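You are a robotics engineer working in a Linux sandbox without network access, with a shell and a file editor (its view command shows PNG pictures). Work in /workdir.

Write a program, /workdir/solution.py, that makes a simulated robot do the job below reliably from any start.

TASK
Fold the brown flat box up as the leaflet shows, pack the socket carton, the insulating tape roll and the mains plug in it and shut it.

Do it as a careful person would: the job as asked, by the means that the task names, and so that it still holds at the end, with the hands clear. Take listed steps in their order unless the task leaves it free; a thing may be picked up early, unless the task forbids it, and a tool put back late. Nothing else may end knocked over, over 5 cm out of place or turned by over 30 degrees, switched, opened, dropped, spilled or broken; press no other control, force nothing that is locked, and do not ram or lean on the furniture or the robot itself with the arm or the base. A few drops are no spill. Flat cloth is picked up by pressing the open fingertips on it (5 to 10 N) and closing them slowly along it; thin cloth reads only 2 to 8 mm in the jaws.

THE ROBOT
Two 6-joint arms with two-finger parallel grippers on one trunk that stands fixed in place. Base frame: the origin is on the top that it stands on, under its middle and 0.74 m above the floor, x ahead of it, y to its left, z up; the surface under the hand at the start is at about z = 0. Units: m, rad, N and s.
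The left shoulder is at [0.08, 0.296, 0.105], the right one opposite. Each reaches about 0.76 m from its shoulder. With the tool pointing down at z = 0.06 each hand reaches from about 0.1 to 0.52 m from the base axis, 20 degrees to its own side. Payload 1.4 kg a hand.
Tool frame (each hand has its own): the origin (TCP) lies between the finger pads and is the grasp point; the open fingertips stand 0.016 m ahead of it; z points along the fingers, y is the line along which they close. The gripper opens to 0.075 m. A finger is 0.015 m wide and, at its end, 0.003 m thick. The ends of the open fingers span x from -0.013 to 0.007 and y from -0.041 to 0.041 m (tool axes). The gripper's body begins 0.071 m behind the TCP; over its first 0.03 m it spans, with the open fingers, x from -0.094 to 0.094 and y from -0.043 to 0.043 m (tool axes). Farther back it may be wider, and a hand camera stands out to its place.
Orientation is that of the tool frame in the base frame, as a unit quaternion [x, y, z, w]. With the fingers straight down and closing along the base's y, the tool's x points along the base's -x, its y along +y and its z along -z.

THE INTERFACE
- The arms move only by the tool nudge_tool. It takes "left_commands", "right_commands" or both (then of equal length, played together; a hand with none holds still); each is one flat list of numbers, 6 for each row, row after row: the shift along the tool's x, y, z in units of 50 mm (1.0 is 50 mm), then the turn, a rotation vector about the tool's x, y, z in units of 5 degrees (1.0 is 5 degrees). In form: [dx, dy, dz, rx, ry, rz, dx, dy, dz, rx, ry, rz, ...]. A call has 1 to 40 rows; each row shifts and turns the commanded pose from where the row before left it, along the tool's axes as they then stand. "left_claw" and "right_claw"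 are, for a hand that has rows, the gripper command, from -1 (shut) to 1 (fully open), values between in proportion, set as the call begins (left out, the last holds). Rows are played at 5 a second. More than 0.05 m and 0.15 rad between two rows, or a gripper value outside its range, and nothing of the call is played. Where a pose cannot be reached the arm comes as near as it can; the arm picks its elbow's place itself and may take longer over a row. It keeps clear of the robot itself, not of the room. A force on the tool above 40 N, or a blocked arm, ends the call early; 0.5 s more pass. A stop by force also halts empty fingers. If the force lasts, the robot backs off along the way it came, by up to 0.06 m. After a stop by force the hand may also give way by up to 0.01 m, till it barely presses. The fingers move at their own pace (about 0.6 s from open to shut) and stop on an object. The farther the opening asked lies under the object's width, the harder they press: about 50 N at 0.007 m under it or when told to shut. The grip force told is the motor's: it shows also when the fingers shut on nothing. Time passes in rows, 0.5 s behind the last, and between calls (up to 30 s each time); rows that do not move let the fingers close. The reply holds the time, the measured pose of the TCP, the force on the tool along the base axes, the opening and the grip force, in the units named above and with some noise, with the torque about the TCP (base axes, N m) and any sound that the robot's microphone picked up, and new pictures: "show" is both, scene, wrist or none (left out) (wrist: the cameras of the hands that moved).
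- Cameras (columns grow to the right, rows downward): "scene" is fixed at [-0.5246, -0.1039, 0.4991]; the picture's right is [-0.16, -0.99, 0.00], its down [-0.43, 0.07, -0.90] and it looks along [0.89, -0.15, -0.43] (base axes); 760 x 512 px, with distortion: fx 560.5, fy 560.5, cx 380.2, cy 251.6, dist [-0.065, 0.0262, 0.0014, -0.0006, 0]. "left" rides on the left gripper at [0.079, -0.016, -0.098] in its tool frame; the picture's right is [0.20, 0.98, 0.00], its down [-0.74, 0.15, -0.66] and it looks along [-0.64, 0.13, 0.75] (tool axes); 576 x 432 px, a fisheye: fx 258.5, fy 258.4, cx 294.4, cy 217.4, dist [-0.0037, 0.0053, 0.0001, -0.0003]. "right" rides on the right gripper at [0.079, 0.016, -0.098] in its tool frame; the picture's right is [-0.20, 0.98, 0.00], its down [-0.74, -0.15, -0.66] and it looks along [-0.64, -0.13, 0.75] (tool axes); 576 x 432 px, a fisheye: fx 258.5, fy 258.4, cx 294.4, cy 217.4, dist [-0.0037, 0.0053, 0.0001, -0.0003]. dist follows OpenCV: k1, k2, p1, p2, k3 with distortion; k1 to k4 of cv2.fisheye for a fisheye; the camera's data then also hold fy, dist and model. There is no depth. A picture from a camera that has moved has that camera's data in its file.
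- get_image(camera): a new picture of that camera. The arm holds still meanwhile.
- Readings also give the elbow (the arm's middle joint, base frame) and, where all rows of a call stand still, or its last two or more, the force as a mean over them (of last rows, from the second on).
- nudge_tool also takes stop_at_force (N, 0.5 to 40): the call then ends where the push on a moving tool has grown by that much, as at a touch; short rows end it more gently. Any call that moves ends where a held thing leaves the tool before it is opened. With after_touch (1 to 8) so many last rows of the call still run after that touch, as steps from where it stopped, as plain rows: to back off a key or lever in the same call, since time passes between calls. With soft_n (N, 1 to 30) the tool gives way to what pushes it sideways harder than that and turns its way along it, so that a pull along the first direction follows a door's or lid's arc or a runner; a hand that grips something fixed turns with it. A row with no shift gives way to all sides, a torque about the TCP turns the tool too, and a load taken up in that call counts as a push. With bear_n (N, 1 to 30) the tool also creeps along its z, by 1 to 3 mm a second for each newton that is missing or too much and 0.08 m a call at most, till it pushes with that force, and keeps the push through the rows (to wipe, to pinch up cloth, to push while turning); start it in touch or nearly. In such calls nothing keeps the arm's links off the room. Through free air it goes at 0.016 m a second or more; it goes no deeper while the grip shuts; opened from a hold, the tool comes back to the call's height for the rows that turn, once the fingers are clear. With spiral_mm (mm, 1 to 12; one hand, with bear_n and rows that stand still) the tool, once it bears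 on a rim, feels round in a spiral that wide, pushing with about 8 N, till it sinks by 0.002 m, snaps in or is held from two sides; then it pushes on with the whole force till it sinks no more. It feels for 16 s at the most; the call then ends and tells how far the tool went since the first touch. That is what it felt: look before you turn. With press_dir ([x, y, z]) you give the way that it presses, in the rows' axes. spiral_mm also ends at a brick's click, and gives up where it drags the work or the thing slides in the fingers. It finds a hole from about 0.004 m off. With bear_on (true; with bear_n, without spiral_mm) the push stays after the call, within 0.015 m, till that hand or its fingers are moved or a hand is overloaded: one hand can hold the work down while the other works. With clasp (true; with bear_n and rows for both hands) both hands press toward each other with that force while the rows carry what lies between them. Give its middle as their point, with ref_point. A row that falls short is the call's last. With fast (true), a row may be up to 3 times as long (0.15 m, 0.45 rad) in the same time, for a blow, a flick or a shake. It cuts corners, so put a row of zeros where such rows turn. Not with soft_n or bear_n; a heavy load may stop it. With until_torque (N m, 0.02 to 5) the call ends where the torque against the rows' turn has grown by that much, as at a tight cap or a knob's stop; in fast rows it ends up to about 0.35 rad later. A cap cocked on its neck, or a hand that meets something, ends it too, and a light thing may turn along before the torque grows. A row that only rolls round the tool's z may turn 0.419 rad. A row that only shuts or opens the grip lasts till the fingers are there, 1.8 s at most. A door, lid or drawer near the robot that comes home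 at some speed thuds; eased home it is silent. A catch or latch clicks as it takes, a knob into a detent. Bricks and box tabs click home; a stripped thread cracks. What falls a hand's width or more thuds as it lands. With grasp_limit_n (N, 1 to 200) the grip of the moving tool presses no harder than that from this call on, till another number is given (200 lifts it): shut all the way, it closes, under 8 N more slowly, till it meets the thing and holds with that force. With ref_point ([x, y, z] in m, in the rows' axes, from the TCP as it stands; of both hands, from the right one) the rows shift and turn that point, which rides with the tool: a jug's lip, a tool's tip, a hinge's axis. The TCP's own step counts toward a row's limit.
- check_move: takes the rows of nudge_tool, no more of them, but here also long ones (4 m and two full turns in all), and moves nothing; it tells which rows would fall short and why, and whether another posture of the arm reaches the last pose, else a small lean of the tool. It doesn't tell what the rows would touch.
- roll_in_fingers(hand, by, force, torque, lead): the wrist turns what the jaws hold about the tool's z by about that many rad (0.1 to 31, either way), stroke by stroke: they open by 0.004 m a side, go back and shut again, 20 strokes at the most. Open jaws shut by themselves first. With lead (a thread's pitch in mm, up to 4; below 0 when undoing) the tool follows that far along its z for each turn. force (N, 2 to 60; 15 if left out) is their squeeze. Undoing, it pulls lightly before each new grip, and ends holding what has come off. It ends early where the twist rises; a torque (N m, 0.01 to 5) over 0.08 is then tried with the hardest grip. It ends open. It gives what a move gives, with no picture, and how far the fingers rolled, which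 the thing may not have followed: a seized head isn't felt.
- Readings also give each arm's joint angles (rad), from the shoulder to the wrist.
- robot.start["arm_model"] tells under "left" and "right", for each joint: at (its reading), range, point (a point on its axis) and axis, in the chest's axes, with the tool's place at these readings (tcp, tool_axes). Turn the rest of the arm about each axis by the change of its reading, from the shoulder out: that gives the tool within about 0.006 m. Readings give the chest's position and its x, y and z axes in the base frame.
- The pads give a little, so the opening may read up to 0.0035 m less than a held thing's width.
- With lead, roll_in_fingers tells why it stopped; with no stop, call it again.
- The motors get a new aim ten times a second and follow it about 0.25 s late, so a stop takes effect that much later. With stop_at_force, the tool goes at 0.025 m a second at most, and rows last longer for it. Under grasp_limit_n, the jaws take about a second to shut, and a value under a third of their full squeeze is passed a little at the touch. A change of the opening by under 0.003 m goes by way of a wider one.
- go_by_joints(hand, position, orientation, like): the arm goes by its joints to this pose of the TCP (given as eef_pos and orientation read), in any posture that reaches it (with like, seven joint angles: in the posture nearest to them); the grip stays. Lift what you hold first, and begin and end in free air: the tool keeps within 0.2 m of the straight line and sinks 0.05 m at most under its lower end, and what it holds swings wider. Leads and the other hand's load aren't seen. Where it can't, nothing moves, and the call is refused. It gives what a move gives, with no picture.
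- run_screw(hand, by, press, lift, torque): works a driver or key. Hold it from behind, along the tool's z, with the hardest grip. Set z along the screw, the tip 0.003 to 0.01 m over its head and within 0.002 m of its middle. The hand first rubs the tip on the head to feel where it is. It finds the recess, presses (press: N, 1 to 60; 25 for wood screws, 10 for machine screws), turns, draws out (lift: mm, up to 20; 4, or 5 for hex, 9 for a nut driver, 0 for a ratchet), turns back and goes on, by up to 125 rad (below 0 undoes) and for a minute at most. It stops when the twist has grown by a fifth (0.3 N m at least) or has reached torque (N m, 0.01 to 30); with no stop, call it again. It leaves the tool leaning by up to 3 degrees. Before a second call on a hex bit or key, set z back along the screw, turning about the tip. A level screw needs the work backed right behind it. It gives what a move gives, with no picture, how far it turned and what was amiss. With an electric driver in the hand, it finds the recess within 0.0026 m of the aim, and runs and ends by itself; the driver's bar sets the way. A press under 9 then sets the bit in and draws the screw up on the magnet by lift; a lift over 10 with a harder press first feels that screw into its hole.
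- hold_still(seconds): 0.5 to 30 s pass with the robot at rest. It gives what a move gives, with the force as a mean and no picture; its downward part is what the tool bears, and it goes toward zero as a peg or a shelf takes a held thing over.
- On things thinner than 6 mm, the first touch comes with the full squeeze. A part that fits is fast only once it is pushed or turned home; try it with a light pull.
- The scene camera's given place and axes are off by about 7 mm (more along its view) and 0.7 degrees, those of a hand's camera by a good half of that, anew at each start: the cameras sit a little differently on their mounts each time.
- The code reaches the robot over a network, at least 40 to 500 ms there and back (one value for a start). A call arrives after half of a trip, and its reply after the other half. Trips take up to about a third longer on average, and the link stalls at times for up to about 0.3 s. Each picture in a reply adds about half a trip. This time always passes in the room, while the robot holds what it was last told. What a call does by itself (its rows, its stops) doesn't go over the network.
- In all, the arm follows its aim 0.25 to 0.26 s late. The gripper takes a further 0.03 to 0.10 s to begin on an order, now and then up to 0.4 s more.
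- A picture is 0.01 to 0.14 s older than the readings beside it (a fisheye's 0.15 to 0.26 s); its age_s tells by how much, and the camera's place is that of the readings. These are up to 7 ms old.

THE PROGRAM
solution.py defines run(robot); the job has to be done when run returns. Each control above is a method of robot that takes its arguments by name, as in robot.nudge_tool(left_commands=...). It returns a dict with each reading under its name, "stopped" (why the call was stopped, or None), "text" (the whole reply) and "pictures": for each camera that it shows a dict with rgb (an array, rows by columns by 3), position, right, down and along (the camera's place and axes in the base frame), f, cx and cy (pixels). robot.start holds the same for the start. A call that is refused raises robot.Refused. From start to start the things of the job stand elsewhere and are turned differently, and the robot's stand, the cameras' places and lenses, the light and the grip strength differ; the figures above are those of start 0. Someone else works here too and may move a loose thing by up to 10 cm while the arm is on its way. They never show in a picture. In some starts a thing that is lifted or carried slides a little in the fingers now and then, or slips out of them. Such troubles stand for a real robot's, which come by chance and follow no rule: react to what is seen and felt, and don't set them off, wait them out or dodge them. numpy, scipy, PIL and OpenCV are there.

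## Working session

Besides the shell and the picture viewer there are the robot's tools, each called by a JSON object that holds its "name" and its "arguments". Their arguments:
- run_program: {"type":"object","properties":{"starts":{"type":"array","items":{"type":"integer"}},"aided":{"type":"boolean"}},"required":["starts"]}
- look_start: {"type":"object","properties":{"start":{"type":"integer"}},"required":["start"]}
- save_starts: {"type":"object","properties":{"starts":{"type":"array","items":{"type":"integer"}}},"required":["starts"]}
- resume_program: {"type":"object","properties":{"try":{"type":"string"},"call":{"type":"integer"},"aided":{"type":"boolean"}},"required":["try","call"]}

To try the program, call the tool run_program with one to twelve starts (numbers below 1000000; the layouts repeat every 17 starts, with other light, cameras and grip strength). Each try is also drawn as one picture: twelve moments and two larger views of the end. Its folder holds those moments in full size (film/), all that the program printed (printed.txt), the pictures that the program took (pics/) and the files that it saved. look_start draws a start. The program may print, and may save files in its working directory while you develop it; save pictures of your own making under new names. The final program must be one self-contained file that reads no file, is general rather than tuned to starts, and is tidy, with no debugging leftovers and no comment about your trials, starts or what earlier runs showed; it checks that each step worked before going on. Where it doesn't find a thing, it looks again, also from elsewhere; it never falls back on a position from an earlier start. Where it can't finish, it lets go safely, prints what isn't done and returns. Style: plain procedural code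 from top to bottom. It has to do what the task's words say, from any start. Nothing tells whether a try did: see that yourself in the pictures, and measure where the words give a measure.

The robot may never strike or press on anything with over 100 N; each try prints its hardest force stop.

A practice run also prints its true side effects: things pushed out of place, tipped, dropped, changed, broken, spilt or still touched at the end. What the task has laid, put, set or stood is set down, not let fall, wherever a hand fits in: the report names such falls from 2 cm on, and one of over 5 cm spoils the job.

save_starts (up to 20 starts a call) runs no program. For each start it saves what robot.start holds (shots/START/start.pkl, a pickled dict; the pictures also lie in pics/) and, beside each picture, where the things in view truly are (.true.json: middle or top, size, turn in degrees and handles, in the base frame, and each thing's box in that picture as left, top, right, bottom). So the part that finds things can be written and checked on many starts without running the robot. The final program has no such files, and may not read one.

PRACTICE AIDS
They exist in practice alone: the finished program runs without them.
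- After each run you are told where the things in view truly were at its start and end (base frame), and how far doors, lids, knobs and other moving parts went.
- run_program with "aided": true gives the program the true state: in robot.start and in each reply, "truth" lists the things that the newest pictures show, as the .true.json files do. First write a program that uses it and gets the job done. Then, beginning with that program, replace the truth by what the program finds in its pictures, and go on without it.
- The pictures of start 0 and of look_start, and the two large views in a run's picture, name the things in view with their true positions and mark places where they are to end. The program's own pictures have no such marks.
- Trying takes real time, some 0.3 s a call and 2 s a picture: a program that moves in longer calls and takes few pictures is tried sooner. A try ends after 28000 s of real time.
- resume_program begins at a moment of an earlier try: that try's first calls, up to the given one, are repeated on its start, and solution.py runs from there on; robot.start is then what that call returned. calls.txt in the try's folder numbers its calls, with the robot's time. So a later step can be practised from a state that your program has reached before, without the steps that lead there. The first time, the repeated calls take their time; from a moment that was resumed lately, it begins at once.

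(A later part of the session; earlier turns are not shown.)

{"name": "run_program", "arguments": {"starts": [102,103,104,105,106,107,108,109,110,111]}}

```text
start 102: the program ran to its end; ended at 1021 s after 493 calls; force stops 0; side effects: none; picture: runs/102_start102/film.png
truly, at the start (base frame, m): brown flat box middle [0.294, -0.321, 0.002], turned -137.0 degrees; socket carton middle [0.055, -0.102, 0.013], turned 111.0 degrees; brown flat box inside top [0.295, -0.322, 0.003], turned -137.0 degrees; insulating tape roll middle [0.526, -0.588, 0.009], turned 90.0 degrees; mains plug middle [0.586, -0.346, 0.01], turned 153.0 degrees; brown flat box left back ear middle [0.435, -0.304, 0.002], turned to 0.0 degrees (shut 90.0, open 0.0); brown flat box left side middle [0.378, -0.243, 0.002], turned to 0.0 degrees (shut 90.0, open 0.0); brown flat box back wall middle [0.352, -0.382, 0.002], turned to -0.0 degrees (shut 90.0, open 0.0); brown flat box left lid wing middle [0.483, -0.372, 0.002], turned to 0.0 degrees (shut 90.0, open 0.0); brown flat box left front ear middle [0.319, -0.18, 0.002], turned to -0.0 degrees (shut 90.0, open 0.0); brown flat box lid middle [0.405, -0.44, 0.002], turned to -0.0 degrees (shut 90.0, open 0.0); brown flat box front wall middle [0.237, -0.259, 0.002], turned to -0.0 degrees (shut 90.0, open 0.0); brown flat box wall top middle [0.219, -0.24, 0.002], turned to -0.0 degrees (shut 90.0, open 0.0); brown flat box lid flap middle [0.456, -0.495, 0.002], turned to 0.0 degrees (shut 90.0, open 0.0); brown flat box right back ear middle [0.268, -0.46, 0.002], turned to 0.0 degrees (shut 90.0, open 0.0); brown flat box inner wall middle [0.202, -0.221, 0.002], turned to 0.0 degrees (shut 90.0, open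 0.0)
truly, at the end (base frame, m): brown flat box middle [0.315, -0.109, 0.002], turned 22.0 degrees; brown flat box wall top middle [0.337, -0.164, 0.047], turned to 82.7 degrees (shut 90.0, open 0.0); brown flat box front wall middle [0.338, -0.167, 0.024], turned to 89.4 degrees (shut 90.0, open 0.0); brown flat box inner wall middle [0.335, -0.16, 0.025], turned to 96.3 degrees (shut 90.0, open 0.0); brown flat box lid flap middle [0.334, -0.156, 0.028], turned to 86.6 degrees (shut 90.0, open 0.0); brown flat box left lid wing middle [0.232, -0.138, 0.03], turned to 87.6 degrees (shut 90.0, open 0.0); brown flat box left side middle [0.23, -0.143, 0.024], turned to 89.8 degrees (shut 90.0, open 0.0); brown flat box lid middle [0.312, -0.103, 0.046], turned to 93.0 degrees (shut 90.0, open 0.0); brown flat box right side middle [0.4, -0.075, 0.024], turned to 89.8 degrees (shut 90.0, open 0.0); brown flat box back wall middle [0.291, -0.051, 0.024], turned to 87.2 degrees (shut 90.0, open 0.0); leaflet middle [0.632, -0.131, 0.133], turned -55.0 degrees
truly, parts that move: brown flat box left back ear turns from 90 (shut) to 0 (open) degrees: 0 at the start, -11.1 to 153.2 on the way, 89.4 at the end; brown flat box left side turns from 90 (shut) to 0 (open) degrees: 0 at the start, 0 to 139.8 on the way, 89.8 at the end; brown flat box back wall turns from 90 (shut) to 0 (open) degrees: -0 at the start, -8.7 to 90.7 on the way, 87.2 at the end; brown flat box left lid wing turns from 90 (shut) to 0 (open) degrees: 0 at the start, -0.4 to 154.9 on the way, 87.6 at the end; brown flat box left front ear turns from 90 (shut) to 0 (open) degrees: -0 at the start, -11.1 to 146.1 on the way, 89.6 at the end; brown flat box lid turns from 90 (shut) to 0 (open) degrees: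 -0 at the start, -3.3 to 93 on the way, 93 at the end; brown flat box front wall turns from 90 (shut) to 0 (open) degrees: -0 at the start, -0.1 to 91.1 on the way, 89.4 at the end; brown flat box wall top turns from 90 (shut) to 0 (open) degrees: -0 at the start, -0 to 107 on the way, 82.7 at the end
The box is folded, packed and shut.

start 103: the program ran to its end; ended at 1143 s after 468 calls; force stops 0; side effects: none; picture: runs/102_start103/film.png
truly, at the start (base frame, m): brown flat box middle [0.314, -0.151, 0.002], turned 103.0 degrees; socket carton middle [0.248, -0.394, 0.013], turned 76.0 degrees; brown flat box inside top [0.313, -0.151, 0.003], turned 103.0 degrees; insulating tape roll middle [0.269, 0.059, 0.009], turned -28.0 degrees; mains plug middle [0.172, 0.09, 0.01], turned -50.0 degrees; brown flat box left front ear middle [0.425, -0.242, 0.002], turned to -0.0 degrees (shut 90.0, open 0.0); brown flat box left side middle [0.341, -0.262, 0.002], turned to 0.0 degrees (shut 90.0, open 0.0); brown flat box left back ear middle [0.259, -0.281, 0.002], turned to 0.0 degrees (shut 90.0, open 0.0); brown flat box front wall middle [0.396, -0.131, 0.002], turned to -0.0 degrees (shut 90.0, open 0.0); brown flat box wall top middle [0.421, -0.125, 0.002], turned to -0.0 degrees (shut 90.0, open 0.0); brown flat box inner wall middle [0.446, -0.12, 0.002], turned to -0.0 degrees (shut 90.0, open 0.0); brown flat box back wall middle [0.232, -0.17, 0.002], turned to -0.0 degrees (shut 90.0, open 0.0); brown flat box left lid wing middle [0.177, -0.29, 0.002], turned to 0.0 degrees (shut 90.0, open 0.0); brown flat box lid middle [0.155, -0.189, 0.002], turned to -0.0 degrees (shut 90.0, open 0.0); brown flat box right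 front ear middle [0.372, -0.02, 0.002], turned to -0.0 degrees (shut 90.0, open 0.0); brown flat box right side middle [0.288, -0.04, 0.002], turned to 0.0 degrees (shut 90.0, open 0.0)
truly, at the end (base frame, m): brown flat box middle [0.301, -0.115, 0.002], turned 19.0 degrees; brown flat box inside top [0.301, -0.114, 0.003], turned 19.0 degrees; brown flat box wall top middle [0.321, -0.171, 0.047], turned to 82.1 degrees (shut 90.0, open 0.0); brown flat box front wall middle [0.322, -0.174, 0.024], turned to 89.4 degrees (shut 90.0, open 0.0); brown flat box inner wall middle [0.32, -0.167, 0.025], turned to 96.9 degrees (shut 90.0, open 0.0); brown flat box lid flap middle [0.318, -0.163, 0.028], turned to 86.4 degrees (shut 90.0, open 0.0); brown flat box lid middle [0.299, -0.109, 0.046], turned to 93.1 degrees (shut 90.0, open 0.0); brown flat box left lid wing middle [0.217, -0.14, 0.03], turned to 87.7 degrees (shut 90.0, open 0.0); brown flat box left side middle [0.215, -0.146, 0.024], turned to 89.9 degrees (shut 90.0, open 0.0); brown flat box right lid wing middle [0.383, -0.082, 0.03], turned to 87.7 degrees (shut 90.0, open 0.0); brown flat box right side middle [0.388, -0.085, 0.024], turned to 89.9 degrees (shut 90.0, open 0.0); brown flat box back wall middle [0.281, -0.056, 0.024], turned to 87.2 degrees (shut 90.0, open 0.0)
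truly, parts that move: brown flat box left front ear turns from 90 (shut) to 0 (open) degrees: -0 at the start, -11.3 to 144.4 on the way, 89.6 at the end; brown flat box left side turns from 90 (shut) to 0 (open) degrees: 0 at the start, 0 to 139.8 on the way, 89.9 at the end; brown flat box left back ear turns from 90 (shut) to 0 (open) degrees: 0 at the start, -11.2 to 156.8 on the way, 89.5 at the end; brown flat box front wall turns from 90 (shut) to 0 (open) degrees: -0 at the start, -0.1 to 92 on the way, 89.4 at the end; brown flat box wall top turns from 90 (shut) to 0 (open) degrees: -0 at the start, -0 to 106.5 on the way, 82.1 at the end; brown flat box inner wall turns from 90 (shut) to 0 (open) degrees: -0 at the start, -0.5 to 99.3 on the way, 96.9 at the end; brown flat box back wall turns from 90 (shut) to 0 (open) degrees: -0 at the start, -0.5 to 90.8 on the way, 87.2 at the end; brown flat box left lid wing turns from 90 (shut) to 0 (open) degrees: 0 at the start, 0 to 154.7 on the way, 87.7 at the end
The box is folded, packed and shut.

start 104: the program ran to its end; ended at 920 s after 476 calls; force stops 0; side effects: none; picture: runs/102_start104/film.png
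truly, at the start (base frame, m): brown flat box middle [0.275, -0.038, 0.002], turned 93.0 degrees; socket carton middle [0.197, -0.431, 0.013], turned -90.0 degrees; brown flat box inside top [0.273, -0.038, 0.003], turned 93.0 degrees; insulating tape roll middle [0.09, 0.14, 0.009], turned -172.0 degrees; mains plug middle [0.232, 0.222, 0.01], turned 81.0 degrees; brown flat box left front ear middle [0.367, -0.147, 0.002], turned to -0.0 degrees (shut 90.0, open 0.0); brown flat box left side middle [0.28, -0.152, 0.002], turned to 0.0 degrees (shut 90.0, open 0.0); brown flat box right front ear middle [0.356, 0.081, 0.002], turned to -0.0 degrees (shut 90.0, open 0.0); brown flat box left back ear middle [0.197, -0.155, 0.002], turned to 0.0 degrees (shut 90.0, open 0.0); brown flat box right side middle [0.269, 0.076, 0.002], turned to 0.0 degrees (shut 90.0, open 0.0); brown flat box wall top middle [0.385, -0.032, 0.002], turned to -0.0 degrees (shut 90.0, open 0.0); brown flat box inner wall middle [0.41, -0.031, 0.002], turned to -0.0 degrees (shut 90.0, open 0.0); brown flat box front wall middle [0.359, -0.033, 0.002], turned to -0.0 degrees (shut 90.0, open 0.0); brown flat box right back ear middle [0.186, 0.072, 0.002], turned to 0.0 degrees (shut 90.0, open 0.0); brown flat box left lid wing middle [0.114, -0.149, 0.002], turned to 0.0 degrees (shut 90.0, open 0.0); brown flat box back wall middle [0.191, -0.042, 0.002], turned to -0.0 degrees (shut 90.0, open 0.0)
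truly, at the end (base frame, m): brown flat box middle [0.3, -0.157, 0.002], turned 13.0 degrees; socket carton middle [0.197, -0.431, 0.013], turned -90.0 degrees; brown flat box inside top [0.3, -0.155, 0.003], turned 13.0 degrees; insulating tape roll middle [0.335, 0.332, 0.009], turned -168.0 degrees; mains plug middle [0.244, 0.338, 0.01], turned 140.0 degrees; brown flat box inner wall middle [0.316, -0.224, 0.052], turned to 72.7 degrees (shut 90.0, open 0.0); brown flat box wall top middle [0.321, -0.244, 0.041], turned to 32.9 degrees (shut 90.0, open 0.0); brown flat box front wall middle [0.318, -0.23, 0.02], turned to 52.4 degrees (shut 90.0, open 0.0); brown flat box left front ear middle [0.25, -0.231, 0.027], turned to 84.8 degrees (shut 90.0, open 0.0); brown flat box right front ear middle [0.378, -0.201, 0.027], turned to 84.0 degrees (shut 90.0, open 0.0); brown flat box left side middle [0.208, -0.179, 0.024], turned to 83.1 degrees (shut 90.0, open 0.0); brown flat box right side middle [0.391, -0.135, 0.024], turned to 84.0 degrees (shut 90.0, open 0.0); brown flat box left back ear middle [0.22, -0.117, 0.027], turned to 90.9 degrees (shut 90.0, open 0.0); brown flat box right back ear middle [0.353, -0.085, 0.027], turned to 91.0 degrees (shut 90.0, open 0.0); brown flat box back wall middle [0.281, -0.075, 0.002], turned to -0.0 degrees (shut 90.0, open 0.0); brown flat box lid flap middle [0.245, 0.075, 0.002], turned to 0.3 degrees (shut 90.0, open 0.0)
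truly, parts that move: brown flat box left front ear turns from 90 (shut) to 0 (open) degrees: -0 at the start, -8.7 to 143.5 on the way, 84.8 at the end; brown flat box left side turns from 90 (shut) to 0 (open) degrees: 0 at the start, 0 to 138.6 on the way, 83.1 at the end; brown flat box right front ear turns from 90 (shut) to 0 (open) degrees: -0 at the start, -11.7 to 142.3 on the way, 84 at the end; brown flat box left back ear turns from 90 (shut) to 0 (open) degrees: 0 at the start, -8.7 to 156.2 on the way, 90.9 at the end; brown flat box right side turns from 90 (shut) to 0 (open) degrees: 0 at the start, 0 to 140 on the way, 84 at the end; brown flat box wall top turns from 90 (shut) to 0 (open) degrees: -0 at the start, -0 to 60.8 on the way, 32.9 at the end; brown flat box inner wall turns from 90 (shut) to 0 (open) degrees: -0 at the start, -0.4 to 125.5 on the way, 72.7 at the end; brown flat box front wall turns from 90 (shut) to 0 (open) degrees: -0 at the start, -0.1 to 91.1 on the way, 52.4 at the end
Not done: locking the front wall; raising the back wall; folding the right wing; folding the left wing; folding the flap; packing the three things; shutting the box

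start 105: the program ran to its end; ended at 1032 s after 460 calls; force stops 0; side effects: none; picture: runs/102_start105/film.png
truly, at the start (base frame, m): brown flat box middle [0.225, 0.318, 0.002], turned 107.0 degrees; socket carton middle [0.234, 0.068, 0.013], turned -99.0 degrees; brown flat box inside top [0.223, 0.318, 0.003], turned 107.0 degrees; insulating tape roll middle [0.105, 0.489, 0.009], turned 98.0 degrees; mains plug middle [-0.012, 0.482, 0.01], turned 174.0 degrees; brown flat box inner wall middle [0.354, 0.359, 0.002], turned to -0.0 degrees (shut 90.0, open 0.0); brown flat box left front ear middle [0.342, 0.236, 0.002], turned to -0.0 degrees (shut 90.0, open 0.0); brown flat box wall top middle [0.33, 0.351, 0.002], turned to -0.0 degrees (shut 90.0, open 0.0); brown flat box front wall middle [0.305, 0.344, 0.002], turned to -0.0 degrees (shut 90.0, open 0.0); brown flat box left side middle [0.259, 0.209, 0.002], turned to 0.0 degrees (shut 90.0, open 0.0); brown flat box right front ear middle [0.273, 0.453, 0.002], turned to -0.0 degrees (shut 90.0, open 0.0); brown flat box right side middle [0.19, 0.427, 0.002], turned to 0.0 degrees (shut 90.0, open 0.0); brown flat box left back ear middle [0.179, 0.184, 0.002], turned to 0.0 degrees (shut 90.0, open 0.0); brown flat box back wall middle [0.144, 0.293, 0.002], turned to -0.0 degrees (shut 90.0, open 0.0); brown flat box left lid wing middle [0.098, 0.17, 0.002], turned to 0.0 degrees (shut 90.0, open 0.0); brown flat box lid middle [0.069, 0.269, 0.002], turned to -0.0 degrees (shut 90.0, open 0.0)
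truly, at the end (base frame, m): brown flat box middle [0.308, -0.115, 0.002], turned 20.0 degrees; brown flat box inside top [0.307, -0.114, 0.003], turned 20.0 degrees; brown flat box wall top middle [0.328, -0.17, 0.047], turned to 81.9 degrees (shut 90.0, open 0.0); brown flat box front wall middle [0.329, -0.174, 0.024], turned to 89.4 degrees (shut 90.0, open 0.0); brown flat box inner wall middle [0.327, -0.167, 0.025], turned to 97.1 degrees (shut 90.0, open 0.0); brown flat box lid flap middle [0.325, -0.163, 0.028], turned to 86.7 degrees (shut 90.0, open 0.0); brown flat box left lid wing middle [0.224, -0.142, 0.03], turned to 87.7 degrees (shut 90.0, open 0.0); brown flat box left side middle [0.222, -0.147, 0.024], turned to 90.0 degrees (shut 90.0, open 0.0); brown flat box lid middle [0.306, -0.109, 0.046], turned to 92.9 degrees (shut 90.0, open 0.0); brown flat box right lid wing middle [0.389, -0.081, 0.03], turned to 87.7 degrees (shut 90.0, open 0.0); brown flat box right side middle [0.394, -0.084, 0.024], turned to 89.8 degrees (shut 90.0, open 0.0); brown flat box back wall middle [0.286, -0.057, 0.024], turned to 87.2 degrees (shut 90.0, open 0.0)
truly, parts that move: brown flat box inner wall turns from 90 (shut) to 0 (open) degrees: -0 at the start, -0.2 to 101 on the way, 97.1 at the end; brown flat box left front ear turns from 90 (shut) to 0 (open) degrees: -0 at the start, -7.5 to 142 on the way, 89.6 at the end; brown flat box wall top turns from 90 (shut) to 0 (open) degrees: -0 at the start, -0 to 99.8 on the way, 81.9 at the end; brown flat box front wall turns from 90 (shut) to 0 (open) degrees: -0 at the start, -0.1 to 91.1 on the way, 89.4 at the end; brown flat box left side turns from 90 (shut) to 0 (open) degrees: 0 at the start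, 0 to 138.1 on the way, 90 at the end; brown flat box right front ear turns from 90 (shut) to 0 (open) degrees: -0 at the start, -11 to 142.7 on the way, 89.6 at the end; brown flat box right side turns from 90 (shut) to 0 (open) degrees: 0 at the start, 0 to 139.7 on the way, 89.8 at the end; brown flat box left back ear turns from 90 (shut) to 0 (open) degrees: 0 at the start, -7.5 to 159.8 on the way, 89.9 at the end
The box is folded, packed and shut.

start 106: the program ran to its end; ended at 1007 s after 490 calls; force stops 0; side effects: none; picture: runs/102_start106/film.png
truly, at the start (base frame, m): brown flat box middle [0.195, -0.051, 0.002], turned 129.0 degrees; socket carton middle [0.341, -0.213, 0.013], turned 111.0 degrees; brown flat box inside top [0.194, -0.052, 0.003], turned 129.0 degrees; insulating tape roll middle [0.355, 0.204, 0.009], turned 146.0 degrees; mains plug middle [0.14, 0.195, 0.01], turned -164.0 degrees; brown flat box left side middle [0.266, -0.14, 0.002], turned to 0.0 degrees (shut 90.0, open 0.0); brown flat box left front ear middle [0.334, -0.086, 0.002], turned to -0.0 degrees (shut 90.0, open 0.0); brown flat box left back ear middle [0.201, -0.192, 0.002], turned to 0.0 degrees (shut 90.0, open 0.0); brown flat box left lid wing middle [0.13, -0.235, 0.002], turned to 0.0 degrees (shut 90.0, open 0.0); brown flat box inner wall middle [0.301, 0.034, 0.002], turned to 0.0 degrees (shut 90.0, open 0.0); brown flat box right front ear middle [0.191, 0.092, 0.002], turned to -0.0 degrees (shut 90.0, open 0.0); brown flat box wall top middle [0.281, 0.018, 0.002], turned to -0.0 degrees (shut 90.0, open 0.0); brown flat box front wall middle [0.261, 0.002, 0.002], turned to -0.0 degrees (shut 90.0, open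 0.0); brown flat box back wall middle [0.129, -0.103, 0.002], turned to -0.0 degrees (shut 90.0, open 0.0); brown flat box lid middle [0.067, -0.153, 0.002], turned to -0.0 degrees (shut 90.0, open 0.0); brown flat box right side middle [0.124, 0.038, 0.002], turned to 0.0 degrees (shut 90.0, open 0.0)
truly, at the end (base frame, m): brown flat box middle [0.308, -0.112, 0.002], turned 20.0 degrees; brown flat box inside top [0.307, -0.11, 0.003], turned 20.0 degrees; brown flat box wall top middle [0.328, -0.167, 0.047], turned to 82.6 degrees (shut 90.0, open 0.0); brown flat box front wall middle [0.329, -0.17, 0.024], turned to 89.4 degrees (shut 90.0, open 0.0); brown flat box inner wall middle [0.327, -0.163, 0.025], turned to 96.4 degrees (shut 90.0, open 0.0); brown flat box lid flap middle [0.325, -0.159, 0.028], turned to 86.4 degrees (shut 90.0, open 0.0); brown flat box left lid wing middle [0.224, -0.138, 0.03], turned to 87.6 degrees (shut 90.0, open 0.0); brown flat box left side middle [0.222, -0.144, 0.024], turned to 89.7 degrees (shut 90.0, open 0.0); brown flat box lid middle [0.305, -0.105, 0.046], turned to 93.2 degrees (shut 90.0, open 0.0); brown flat box right lid wing middle [0.388, -0.077, 0.03], turned to 87.6 degrees (shut 90.0, open 0.0); brown flat box right side middle [0.394, -0.08, 0.024], turned to 89.7 degrees (shut 90.0, open 0.0); brown flat box back wall middle [0.286, -0.053, 0.024], turned to 87.2 degrees (shut 90.0, open 0.0)
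truly, parts that move: brown flat box left side turns from 90 (shut) to 0 (open) degrees: 0 at the start, 0 to 139 on the way, 89.7 at the end; brown flat box left front ear turns from 90 (shut) to 0 (open) degrees: -0 at the start, -9.5 to 143 on the way, 89.6 at the end; brown flat box left back ear turns from 90 (shut) to 0 (open) degrees: 0 at the start, -9.5 to 155.2 on the way, 89.4 at the end; brown flat box left lid wing turns from 90 (shut) to 0 (open) degrees: 0 at the start, 0 to 154.6 on the way, 87.6 at the end; brown flat box inner wall turns from 90 (shut) to 0 (open) degrees: 0 at the start, -0.1 to 106.3 on the way, 96.4 at the end; brown flat box right front ear turns from 90 (shut) to 0 (open) degrees: -0 at the start, -11 to 140.5 on the way, 89.6 at the end; brown flat box wall top turns from 90 (shut) to 0 (open) degrees: -0 at the start, -0 to 105 on the way, 82.6 at the end; brown flat box front wall turns from 90 (shut) to 0 (open) degrees: -0 at the start, -0.1 to 91.4 on the way, 89.4 at the end
The box is folded, packed and shut.

start 107: the program ran to its end; ended at 1116 s after 512 calls; force stops 0; side effects: none; picture: runs/102_start107/film.png
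truly, at the start (base frame, m): brown flat box middle [0.339, -0.148, 0.002], turned 90.0 degrees; socket carton middle [0.392, -0.334, 0.013], turned -153.0 degrees; brown flat box inside top [0.337, -0.148, 0.003], turned 90.0 degrees; insulating tape roll middle [0.279, 0.065, 0.009], turned 115.0 degrees; mains plug middle [0.196, 0.065, 0.01], turned -56.0 degrees; brown flat box left front ear middle [0.424, -0.263, 0.002], turned to -0.0 degrees (shut 90.0, open 0.0); brown flat box left side middle [0.338, -0.262, 0.002], turned to 0.0 degrees (shut 90.0, open 0.0); brown flat box left back ear middle [0.254, -0.261, 0.002], turned to 0.0 degrees (shut 90.0, open 0.0); brown flat box front wall middle [0.423, -0.149, 0.002], turned to -0.0 degrees (shut 90.0, open 0.0); brown flat box wall top middle [0.449, -0.149, 0.002], turned to -0.0 degrees (shut 90.0, open 0.0); brown flat box inner wall middle [0.474, -0.149, 0.002], turned to -0.0 degrees (shut 90.0, open 0.0); brown flat box back wall middle [0.254, -0.147, 0.002], turned to -0.0 degrees (shut 90.0, open 0.0); brown flat box left lid wing middle [0.172, -0.25, 0.002], turned to 0.0 degrees (shut 90.0, open 0.0); brown flat box right front ear middle [0.426, -0.035, 0.002], turned to -0.0 degrees (shut 90.0, open 0.0); brown flat box lid middle [0.175, -0.146, 0.002], turned to -0.0 degrees (shut 90.0, open 0.0); brown flat box right side middle [0.34, -0.034, 0.002], turned to 0.0 degrees (shut 90.0, open 0.0)
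truly, at the end (base frame, m): brown flat box middle [0.304, -0.117, 0.002], turned 19.0 degrees; brown flat box inside top [0.304, -0.116, 0.003], turned 19.0 degrees; brown flat box wall top middle [0.324, -0.173, 0.047], turned to 82.2 degrees (shut 90.0, open 0.0); brown flat box front wall middle [0.325, -0.176, 0.024], turned to 89.4 degrees (shut 90.0, open 0.0); brown flat box inner wall middle [0.322, -0.169, 0.025], turned to 96.8 degrees (shut 90.0, open 0.0); brown flat box lid flap middle [0.321, -0.165, 0.028], turned to 86.4 degrees (shut 90.0, open 0.0); brown flat box left lid wing middle [0.22, -0.142, 0.03], turned to 87.7 degrees (shut 90.0, open 0.0); brown flat box left side middle [0.218, -0.148, 0.024], turned to 89.9 degrees (shut 90.0, open 0.0); brown flat box lid middle [0.302, -0.111, 0.046], turned to 93.1 degrees (shut 90.0, open 0.0); brown flat box right lid wing middle [0.385, -0.084, 0.03], turned to 87.7 degrees (shut 90.0, open 0.0); brown flat box right side middle [0.39, -0.087, 0.024], turned to 89.9 degrees (shut 90.0, open 0.0); brown flat box back wall middle [0.283, -0.058, 0.024], turned to 87.2 degrees (shut 90.0, open 0.0); leaflet middle [-0.152, -0.279, 0.133], turned 90.0 degrees
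truly, parts that move: brown flat box left front ear turns from 90 (shut) to 0 (open) degrees: -0 at the start, -9.5 to 142.4 on the way, 89.6 at the end; brown flat box left side turns from 90 (shut) to 0 (open) degrees: 0 at the start, 0 to 139 on the way, 89.9 at the end; brown flat box left back ear turns from 90 (shut) to 0 (open) degrees: 0 at the start, -9.5 to 155.6 on the way, 89.4 at the end; brown flat box front wall turns from 90 (shut) to 0 (open) degrees: -0 at the start, -0.1 to 91 on the way, 89.4 at the end; brown flat box wall top turns from 90 (shut) to 0 (open) degrees: -0 at the start, -0 to 101.7 on the way, 82.2 at the end; brown flat box inner wall turns from 90 (shut) to 0 (open) degrees: -0 at the start, -0.3 to 108.9 on the way, 96.8 at the end; brown flat box back wall turns from 90 (shut) to 0 (open) degrees: -0 at the start, -0.3 to 90.8 on the way, 87.2 at the end; brown flat box left lid wing turns from 90 (shut) to 0 (open) degrees: 0 at the start, 0 to 154.8 on the way, 87.7 at the end
The box is folded, packed and shut.

start 108: the program ran to its end; ended at 1014 s after 503 calls; force stops 0; side effects: none; picture: runs/102_start108/film.png
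truly, at the start (base frame, m): brown flat box middle [0.25, -0.032, 0.002], turned 114.0 degrees; socket carton middle [0.262, -0.412, 0.013], turned -134.0 degrees; brown flat box inside top [0.248, -0.033, 0.003], turned 114.0 degrees; insulating tape roll middle [0.304, 0.182, 0.009], turned -113.0 degrees; mains plug middle [0.171, 0.202, 0.01], turned 178.0 degrees; brown flat box left side middle [0.295, -0.137, 0.002], turned to 0.0 degrees (shut 90.0, open 0.0); brown flat box left front ear middle [0.375, -0.102, 0.002], turned to -0.0 degrees (shut 90.0, open 0.0); brown flat box right front ear middle [0.283, 0.107, 0.002], turned to -0.0 degrees (shut 90.0, open 0.0); brown flat box left back ear middle [0.219, -0.17, 0.002], turned to 0.0 degrees (shut 90.0, open 0.0); brown flat box inner wall middle [0.374, 0.022, 0.002], turned to 0.0 degrees (shut 90.0, open 0.0); brown flat box left lid wing middle [0.139, -0.194, 0.002], turned to 0.0 degrees (shut 90.0, open 0.0); brown flat box wall top middle [0.351, 0.012, 0.002], turned to -0.0 degrees (shut 90.0, open 0.0); brown flat box right side middle [0.204, 0.072, 0.002], turned to 0.0 degrees (shut 90.0, open 0.0); brown flat box front wall middle [0.327, 0.001, 0.002], turned to -0.0 degrees (shut 90.0, open 0.0); brown flat box back wall middle [0.172, -0.066, 0.002], turned to -0.0 degrees (shut 90.0, open 0.0); brown flat box lid middle [0.1, -0.098, 0.002], turned to -0.0 degrees (shut 90.0, open 0.0)
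truly, at the end (base frame, m): brown flat box middle [0.306, -0.118, 0.002], turned 20.0 degrees; brown flat box inside top [0.305, -0.116, 0.003], turned 20.0 degrees; brown flat box wall top middle [0.325, -0.173, 0.047], turned to 81.9 degrees (shut 90.0, open 0.0); brown flat box front wall middle [0.327, -0.176, 0.024], turned to 89.4 degrees (shut 90.0, open 0.0); brown flat box inner wall middle [0.324, -0.169, 0.025], turned to 97.1 degrees (shut 90.0, open 0.0); brown flat box lid flap middle [0.323, -0.165, 0.029], turned to 86.8 degrees (shut 90.0, open 0.0); brown flat box left lid wing middle [0.222, -0.144, 0.03], turned to 87.6 degrees (shut 90.0, open 0.0); brown flat box left side middle [0.219, -0.149, 0.024], turned to 89.7 degrees (shut 90.0, open 0.0); brown flat box lid middle [0.303, -0.111, 0.047], turned to 92.7 degrees (shut 90.0, open 0.0); brown flat box right lid wing middle [0.386, -0.084, 0.03], turned to 87.6 degrees (shut 90.0, open 0.0); brown flat box right side middle [0.392, -0.087, 0.024], turned to 89.7 degrees (shut 90.0, open 0.0); brown flat box back wall middle [0.284, -0.059, 0.024], turned to 87.1 degrees (shut 90.0, open 0.0)
truly, parts that move: brown flat box left side turns from 90 (shut) to 0 (open) degrees: 0 at the start, 0 to 141.2 on the way, 89.7 at the end; brown flat box left front ear turns from 90 (shut) to 0 (open) degrees: -0 at the start, -14.1 to 142 on the way, 89.6 at the end; brown flat box right front ear turns from 90 (shut) to 0 (open) degrees: -0 at the start, -10.1 to 141.3 on the way, 89.6 at the end; brown flat box left back ear turns from 90 (shut) to 0 (open) degrees: 0 at the start, -14.1 to 155.2 on the way, 89.4 at the end; brown flat box inner wall turns from 90 (shut) to 0 (open) degrees: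 0 at the start, -0.2 to 110.9 on the way, 97.1 at the end; brown flat box left lid wing turns from 90 (shut) to 0 (open) degrees: 0 at the start, -0.2 to 154.5 on the way, 87.6 at the end; brown flat box wall top turns from 90 (shut) to 0 (open) degrees: -0 at the start, -0 to 103.1 on the way, 81.9 at the end; brown flat box right side turns from 90 (shut) to 0 (open) degrees: 0 at the start, 0 to 139.3 on the way, 89.7 at the end
The box is folded, packed and shut.

start 109: the program ran to its end; ended at 1095 s after 521 calls; force stops 1, the hardest at 40 N; side effects: none; picture: runs/102_start109/film.png
truly, at the start (base frame, m): brown flat box middle [0.168, -0.098, 0.002], turned 78.0 degrees; socket carton middle [0.299, -0.312, 0.013], turned 133.0 degrees; brown flat box inside top [0.166, -0.097, 0.003], turned 78.0 degrees; insulating tape roll middle [0.193, 0.096, 0.009], turned -62.0 degrees; mains plug middle [0.187, 0.22, 0.01], turned 124.0 degrees; brown flat box left front ear middle [0.23, -0.227, 0.002], turned to -0.0 degrees (shut 90.0, open 0.0); brown flat box inner wall middle [0.301, -0.125, 0.002], turned to 0.0 degrees (shut 90.0, open 0.0); brown flat box wall top middle [0.276, -0.12, 0.002], turned to 0.0 degrees (shut 90.0, open 0.0); brown flat box front wall middle [0.251, -0.115, 0.002], turned to 0.0 degrees (shut 90.0, open 0.0); brown flat box left side middle [0.145, -0.21, 0.002], turned to -0.0 degrees (shut 90.0, open 0.0); brown flat box right front ear middle [0.276, -0.003, 0.002], turned to 0.0 degrees (shut 90.0, open 0.0); brown flat box right side middle [0.191, 0.014, 0.002], turned to -0.0 degrees (shut 90.0, open 0.0); brown flat box left back ear middle [0.063, -0.193, 0.002], turned to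 0.0 degrees (shut 90.0, open 0.0); brown flat box back wall middle [0.085, -0.081, 0.002], turned to -0.0 degrees (shut 90.0, open 0.0); brown flat box right back ear middle [0.109, 0.031, 0.002], turned to 0.0 degrees (shut 90.0, open 0.0); brown flat box left lid wing middle [-0.015, -0.166, 0.002], turned to 0.0 degrees (shut 90.0, open 0.0)
truly, at the end (base frame, m): brown flat box middle [0.298, -0.111, 0.002], turned 21.0 degrees; brown flat box inside top [0.297, -0.109, 0.003], turned 21.0 degrees; brown flat box wall top middle [0.319, -0.165, 0.047], turned to 80.5 degrees (shut 90.0, open 0.0); brown flat box front wall middle [0.32, -0.168, 0.024], turned to 89.4 degrees (shut 90.0, open 0.0); brown flat box inner wall middle [0.317, -0.162, 0.026], turned to 98.5 degrees (shut 90.0, open 0.0); brown flat box lid flap middle [0.316, -0.158, 0.028], turned to 86.7 degrees (shut 90.0, open 0.0); brown flat box left lid wing middle [0.214, -0.139, 0.03], turned to 87.7 degrees (shut 90.0, open 0.0); brown flat box left side middle [0.212, -0.144, 0.024], turned to 89.9 degrees (shut 90.0, open 0.0); brown flat box lid middle [0.295, -0.104, 0.046], turned to 92.8 degrees (shut 90.0, open 0.0); brown flat box right lid wing middle [0.378, -0.075, 0.03], turned to 87.7 degrees (shut 90.0, open 0.0); brown flat box right side middle [0.383, -0.078, 0.024], turned to 90.0 degrees (shut 90.0, open 0.0); brown flat box back wall middle [0.275, -0.053, 0.024], turned to 87.2 degrees (shut 90.0, open 0.0)
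truly, parts that move: brown flat box left front ear turns from 90 (shut) to 0 (open) degrees: -0 at the start, -9.6 to 143 on the way, 89.6 at the end; brown flat box inner wall turns from 90 (shut) to 0 (open) degrees: 0 at the start, 0 to 110.3 on the way, 98.5 at the end; brown flat box wall top turns from 90 (shut) to 0 (open) degrees: 0 at the start, 0 to 102.5 on the way, 80.5 at the end; brown flat box front wall turns from 90 (shut) to 0 (open) degrees: 0 at the start, -0.1 to 91.1 on the way, 89.4 at the end; brown flat box left side turns from 90 (shut) to 0 (open) degrees: -0 at the start, -0 to 139 on the way, 89.9 at the end; brown flat box right front ear turns from 90 (shut) to 0 (open) degrees: 0 at the start, -9.9 to 146.1 on the way, 89.6 at the end; brown flat box right side turns from 90 (shut) to 0 (open) degrees: -0 at the start, -0 to 139.2 on the way, 90 at the end; brown flat box left back ear turns from 90 (shut) to 0 (open) degrees: 0 at the start, -9.5 to 156.2 on the way, 89.9 at the end
The box is folded, packed and shut.

start 110: the program ran to its end; ended at 1130 s after 496 calls; force stops 0; side effects: none; picture: runs/102_start110/film.png
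truly, at the start (base frame, m): brown flat box middle [0.198, -0.221, 0.002], turned 85.0 degrees; socket carton middle [0.142, -0.53, 0.013], turned -156.0 degrees; brown flat box inside top [0.196, -0.221, 0.003], turned 85.0 degrees; insulating tape roll middle [0.13, 0.139, 0.009], turned 46.0 degrees; mains plug middle [0.203, -0.016, 0.01], turned -123.0 degrees; brown flat box inner wall middle [0.333, -0.233, 0.002], turned to 0.0 degrees (shut 90.0, open 0.0); brown flat box wall top middle [0.308, -0.231, 0.002], turned to -0.0 degrees (shut 90.0, open 0.0); brown flat box left front ear middle [0.274, -0.342, 0.002], turned to -0.0 degrees (shut 90.0, open 0.0); brown flat box front wall middle [0.282, -0.229, 0.002], turned to -0.0 degrees (shut 90.0, open 0.0); brown flat box right front ear middle [0.294, -0.115, 0.002], turned to -0.0 degrees (shut 90.0, open 0.0); brown flat box left side middle [0.188, -0.335, 0.002], turned to 0.0 degrees (shut 90.0, open 0.0); brown flat box right side middle [0.208, -0.108, 0.002], turned to 0.0 degrees (shut 90.0, open 0.0); brown flat box left back ear middle [0.105, -0.327, 0.002], turned to 0.0 degrees (shut 90.0, open 0.0); brown flat box back wall middle [0.114, -0.214, 0.002], turned to -0.0 degrees (shut 90.0, open 0.0); brown flat box right back ear middle [0.125, -0.1, 0.002], turned to 0.0 degrees (shut 90.0, open 0.0); brown flat box lid middle [0.035, -0.207, 0.002], turned to -0.0 degrees (shut 90.0, open 0.0)
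truly, at the end (base frame, m): brown flat box middle [0.305, -0.111, 0.002], turned 22.0 degrees; brown flat box wall top middle [0.327, -0.165, 0.047], turned to 78.1 degrees (shut 90.0, open 0.0); brown flat box front wall middle [0.328, -0.168, 0.024], turned to 89.5 degrees (shut 90.0, open 0.0); brown flat box inner wall middle [0.325, -0.161, 0.026], turned to 100.8 degrees (shut 90.0, open 0.0); brown flat box lid flap middle [0.324, -0.157, 0.027], turned to 86.2 degrees (shut 90.0, open 0.0); brown flat box left lid wing middle [0.222, -0.139, 0.029], turned to 87.7 degrees (shut 90.0, open 0.0); brown flat box left side middle [0.22, -0.145, 0.024], turned to 89.8 degrees (shut 90.0, open 0.0); brown flat box lid middle [0.302, -0.104, 0.046], turned to 93.4 degrees (shut 90.0, open 0.0); brown flat box right side middle [0.39, -0.076, 0.024], turned to 89.8 degrees (shut 90.0, open 0.0); brown flat box back wall middle [0.281, -0.053, 0.024], turned to 87.2 degrees (shut 90.0, open 0.0)
truly, parts that move: brown flat box inner wall turns from 90 (shut) to 0 (open) degrees: 0 at the start, -0.5 to 111.1 on the way, 100.8 at the end; brown flat box wall top turns from 90 (shut) to 0 (open) degrees: -0 at the start, -0 to 102.2 on the way, 78.1 at the end; brown flat box left front ear turns from 90 (shut) to 0 (open) degrees: -0 at the start, -8.6 to 110.2 on the way, 89.6 at the end; brown flat box front wall turns from 90 (shut) to 0 (open) degrees: -0 at the start, -0.1 to 91.4 on the way, 89.5 at the end; brown flat box right front ear turns from 90 (shut) to 0 (open) degrees: -0 at the start, -9.6 to 142 on the way, 89.6 at the end; brown flat box left side turns from 90 (shut) to 0 (open) degrees: 0 at the start, 0 to 138.6 on the way, 89.8 at the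 end; brown flat box right side turns from 90 (shut) to 0 (open) degrees: 0 at the start, -0.1 to 139.1 on the way, 89.8 at the end; brown flat box left back ear turns from 90 (shut) to 0 (open) degrees: 0 at the start, -8.6 to 156.6 on the way, 89.4 at the end
The box is folded, packed and shut.

start 111: the program ran to its end; ended at 630 s after 291 calls; force stops 0; side effects: none; picture: runs/102_start111/film.png
truly, at the start (base frame, m): brown flat box middle [0.188, 0.106, 0.002], turned 110.0 degrees; socket carton middle [0.336, -0.192, 0.013], turned -35.0 degrees; brown flat box inside top [0.187, 0.106, 0.003], turned 110.0 degrees; insulating tape roll middle [0.214, 0.384, 0.009], turned -9.0 degrees; mains plug middle [0.295, 0.343, 0.01], turned 151.0 degrees; brown flat box inner wall middle [0.315, 0.153, 0.002], turned to 0.0 degrees (shut 90.0, open 0.0); brown flat box right front ear middle [0.23, 0.243, 0.002], turned to -0.0 degrees (shut 90.0, open 0.0); brown flat box wall top middle [0.291, 0.144, 0.002], turned to -0.0 degrees (shut 90.0, open 0.0); brown flat box front wall middle [0.267, 0.135, 0.002], turned to -0.0 degrees (shut 90.0, open 0.0); brown flat box right side middle [0.148, 0.213, 0.002], turned to 0.0 degrees (shut 90.0, open 0.0); brown flat box left front ear middle [0.309, 0.029, 0.002], turned to -0.0 degrees (shut 90.0, open 0.0); brown flat box left side middle [0.228, -0.001, 0.002], turned to 0.0 degrees (shut 90.0, open 0.0); brown flat box right back ear middle [0.07, 0.184, 0.002], turned to 0.0 degrees (shut 90.0, open 0.0); brown flat box back wall middle [0.109, 0.077, 0.002], turned to -0.0 degrees (shut 90.0, open 0.0); brown flat box left back ear middle [0.149, -0.03, 0.002], turned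 to 0.0 degrees (shut 90.0, open 0.0); brown flat box left lid wing middle [0.068, -0.049, 0.002], turned to 0.0 degrees (shut 90.0, open 0.0)
truly, at the end (base frame, m): brown flat box middle [0.272, -0.036, 0.002], turned -2.0 degrees; socket carton middle [0.32, -0.311, 0.013], turned 20.0 degrees; brown flat box inside top [0.272, -0.034, 0.003], turned -2.0 degrees; insulating tape roll middle [0.214, 0.384, 0.009], turned -9.0 degrees; mains plug middle [0.295, 0.343, 0.01], turned 151.0 degrees; brown flat box lid flap middle [0.28, 0.202, 0.002], turned to 0.0 degrees (shut 90.0, open 0.0); brown flat box inner wall middle [0.267, -0.171, 0.002], turned to -0.5 degrees (shut 90.0, open 0.0); brown flat box wall top middle [0.268, -0.146, 0.002], turned to 0.7 degrees (shut 90.0, open 0.0); brown flat box lid middle [0.278, 0.128, 0.002], turned to 0.1 degrees (shut 90.0, open 0.0); brown flat box front wall middle [0.269, -0.12, 0.002], turned to 0.1 degrees (shut 90.0, open 0.0); brown flat box right front ear middle [0.335, -0.1, 0.027], turned to 81.6 degrees (shut 90.0, open 0.0); brown flat box right lid wing middle [0.381, 0.127, 0.002], turned to 0.3 degrees (shut 90.0, open 0.0); brown flat box left front ear middle [0.201, -0.094, 0.03], turned to 84.9 degrees (shut 90.0, open 0.0); brown flat box left lid wing middle [0.174, 0.134, 0.002], turned to 0.1 degrees (shut 90.0, open 0.0); brown flat box back wall middle [0.275, 0.049, 0.002], turned to -0.1 degrees (shut 90.0, open 0.0); brown flat box right side middle [0.365, -0.039, 0.024], turned to 84.5 degrees (shut 90.0, open 0.0)
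truly, parts that move: brown flat box inner wall turns from 90 (shut) to 0 (open) degrees: 0 at the start, -0.5 to 0 on the way, -0.5 at the end; brown flat box right front ear turns from 90 (shut) to 0 (open) degrees: -0 at the start, -14.5 to 138.3 on the way, 81.6 at the end; brown flat box wall top turns from 90 (shut) to 0 (open) degrees: -0 at the start, -0 to 0.7 on the way, 0.7 at the end; brown flat box front wall turns from 90 (shut) to 0 (open) degrees: -0 at the start, -0.1 to 0.1 on the way, 0.1 at the end; brown flat box right side turns from 90 (shut) to 0 (open) degrees: 0 at the start, 0 to 141.4 on the way, 84.5 at the end; brown flat box left front ear turns from 90 (shut) to 0 (open) degrees: -0 at the start, -11.1 to 143.2 on the way, 84.9 at the end; brown flat box left side turns from 90 (shut) to 0 (open) degrees: 0 at the start, 0 to 139.8 on the way, 77.2 at the end; brown flat box right back ear turns from 90 (shut) to 0 (open) degrees: 0 at the start, -14.5 to 154.8 on the way, 91.9 at the end
Not done: creasing the front wall; locking the front wall; raising the back wall; folding the right wing; folding the left wing; folding the flap; packing the three things; shutting the box
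```

```bash
cd /workdir && ls && wc -l src/*.py && ls runs | tail -15
```

```text
__pycache__
dev
fin
lg
mk
nm
pics
runs
sec
shots
sm
solution.py
src
start0
v
   94 src/10_geometry.py
  225 src/20_arms.py
  109 src/30_cameras.py
  185 src/40_blank.py
   61 src/50_model.py
  109 src/55_fit.py
   94 src/60_items.py
  219 src/65_carry.py
  326 src/70_tray.py
   87 src/75_lid.py
  137 src/80_pack.py
   70 src/85_job.py
 1716 total
097_start50
098_start50
099_start33
100_start33
101_start48
102_start102
102_start103
102_start104
102_start105
102_start106
102_start107
102_start108
102_start109
102_start110
102_start111
```

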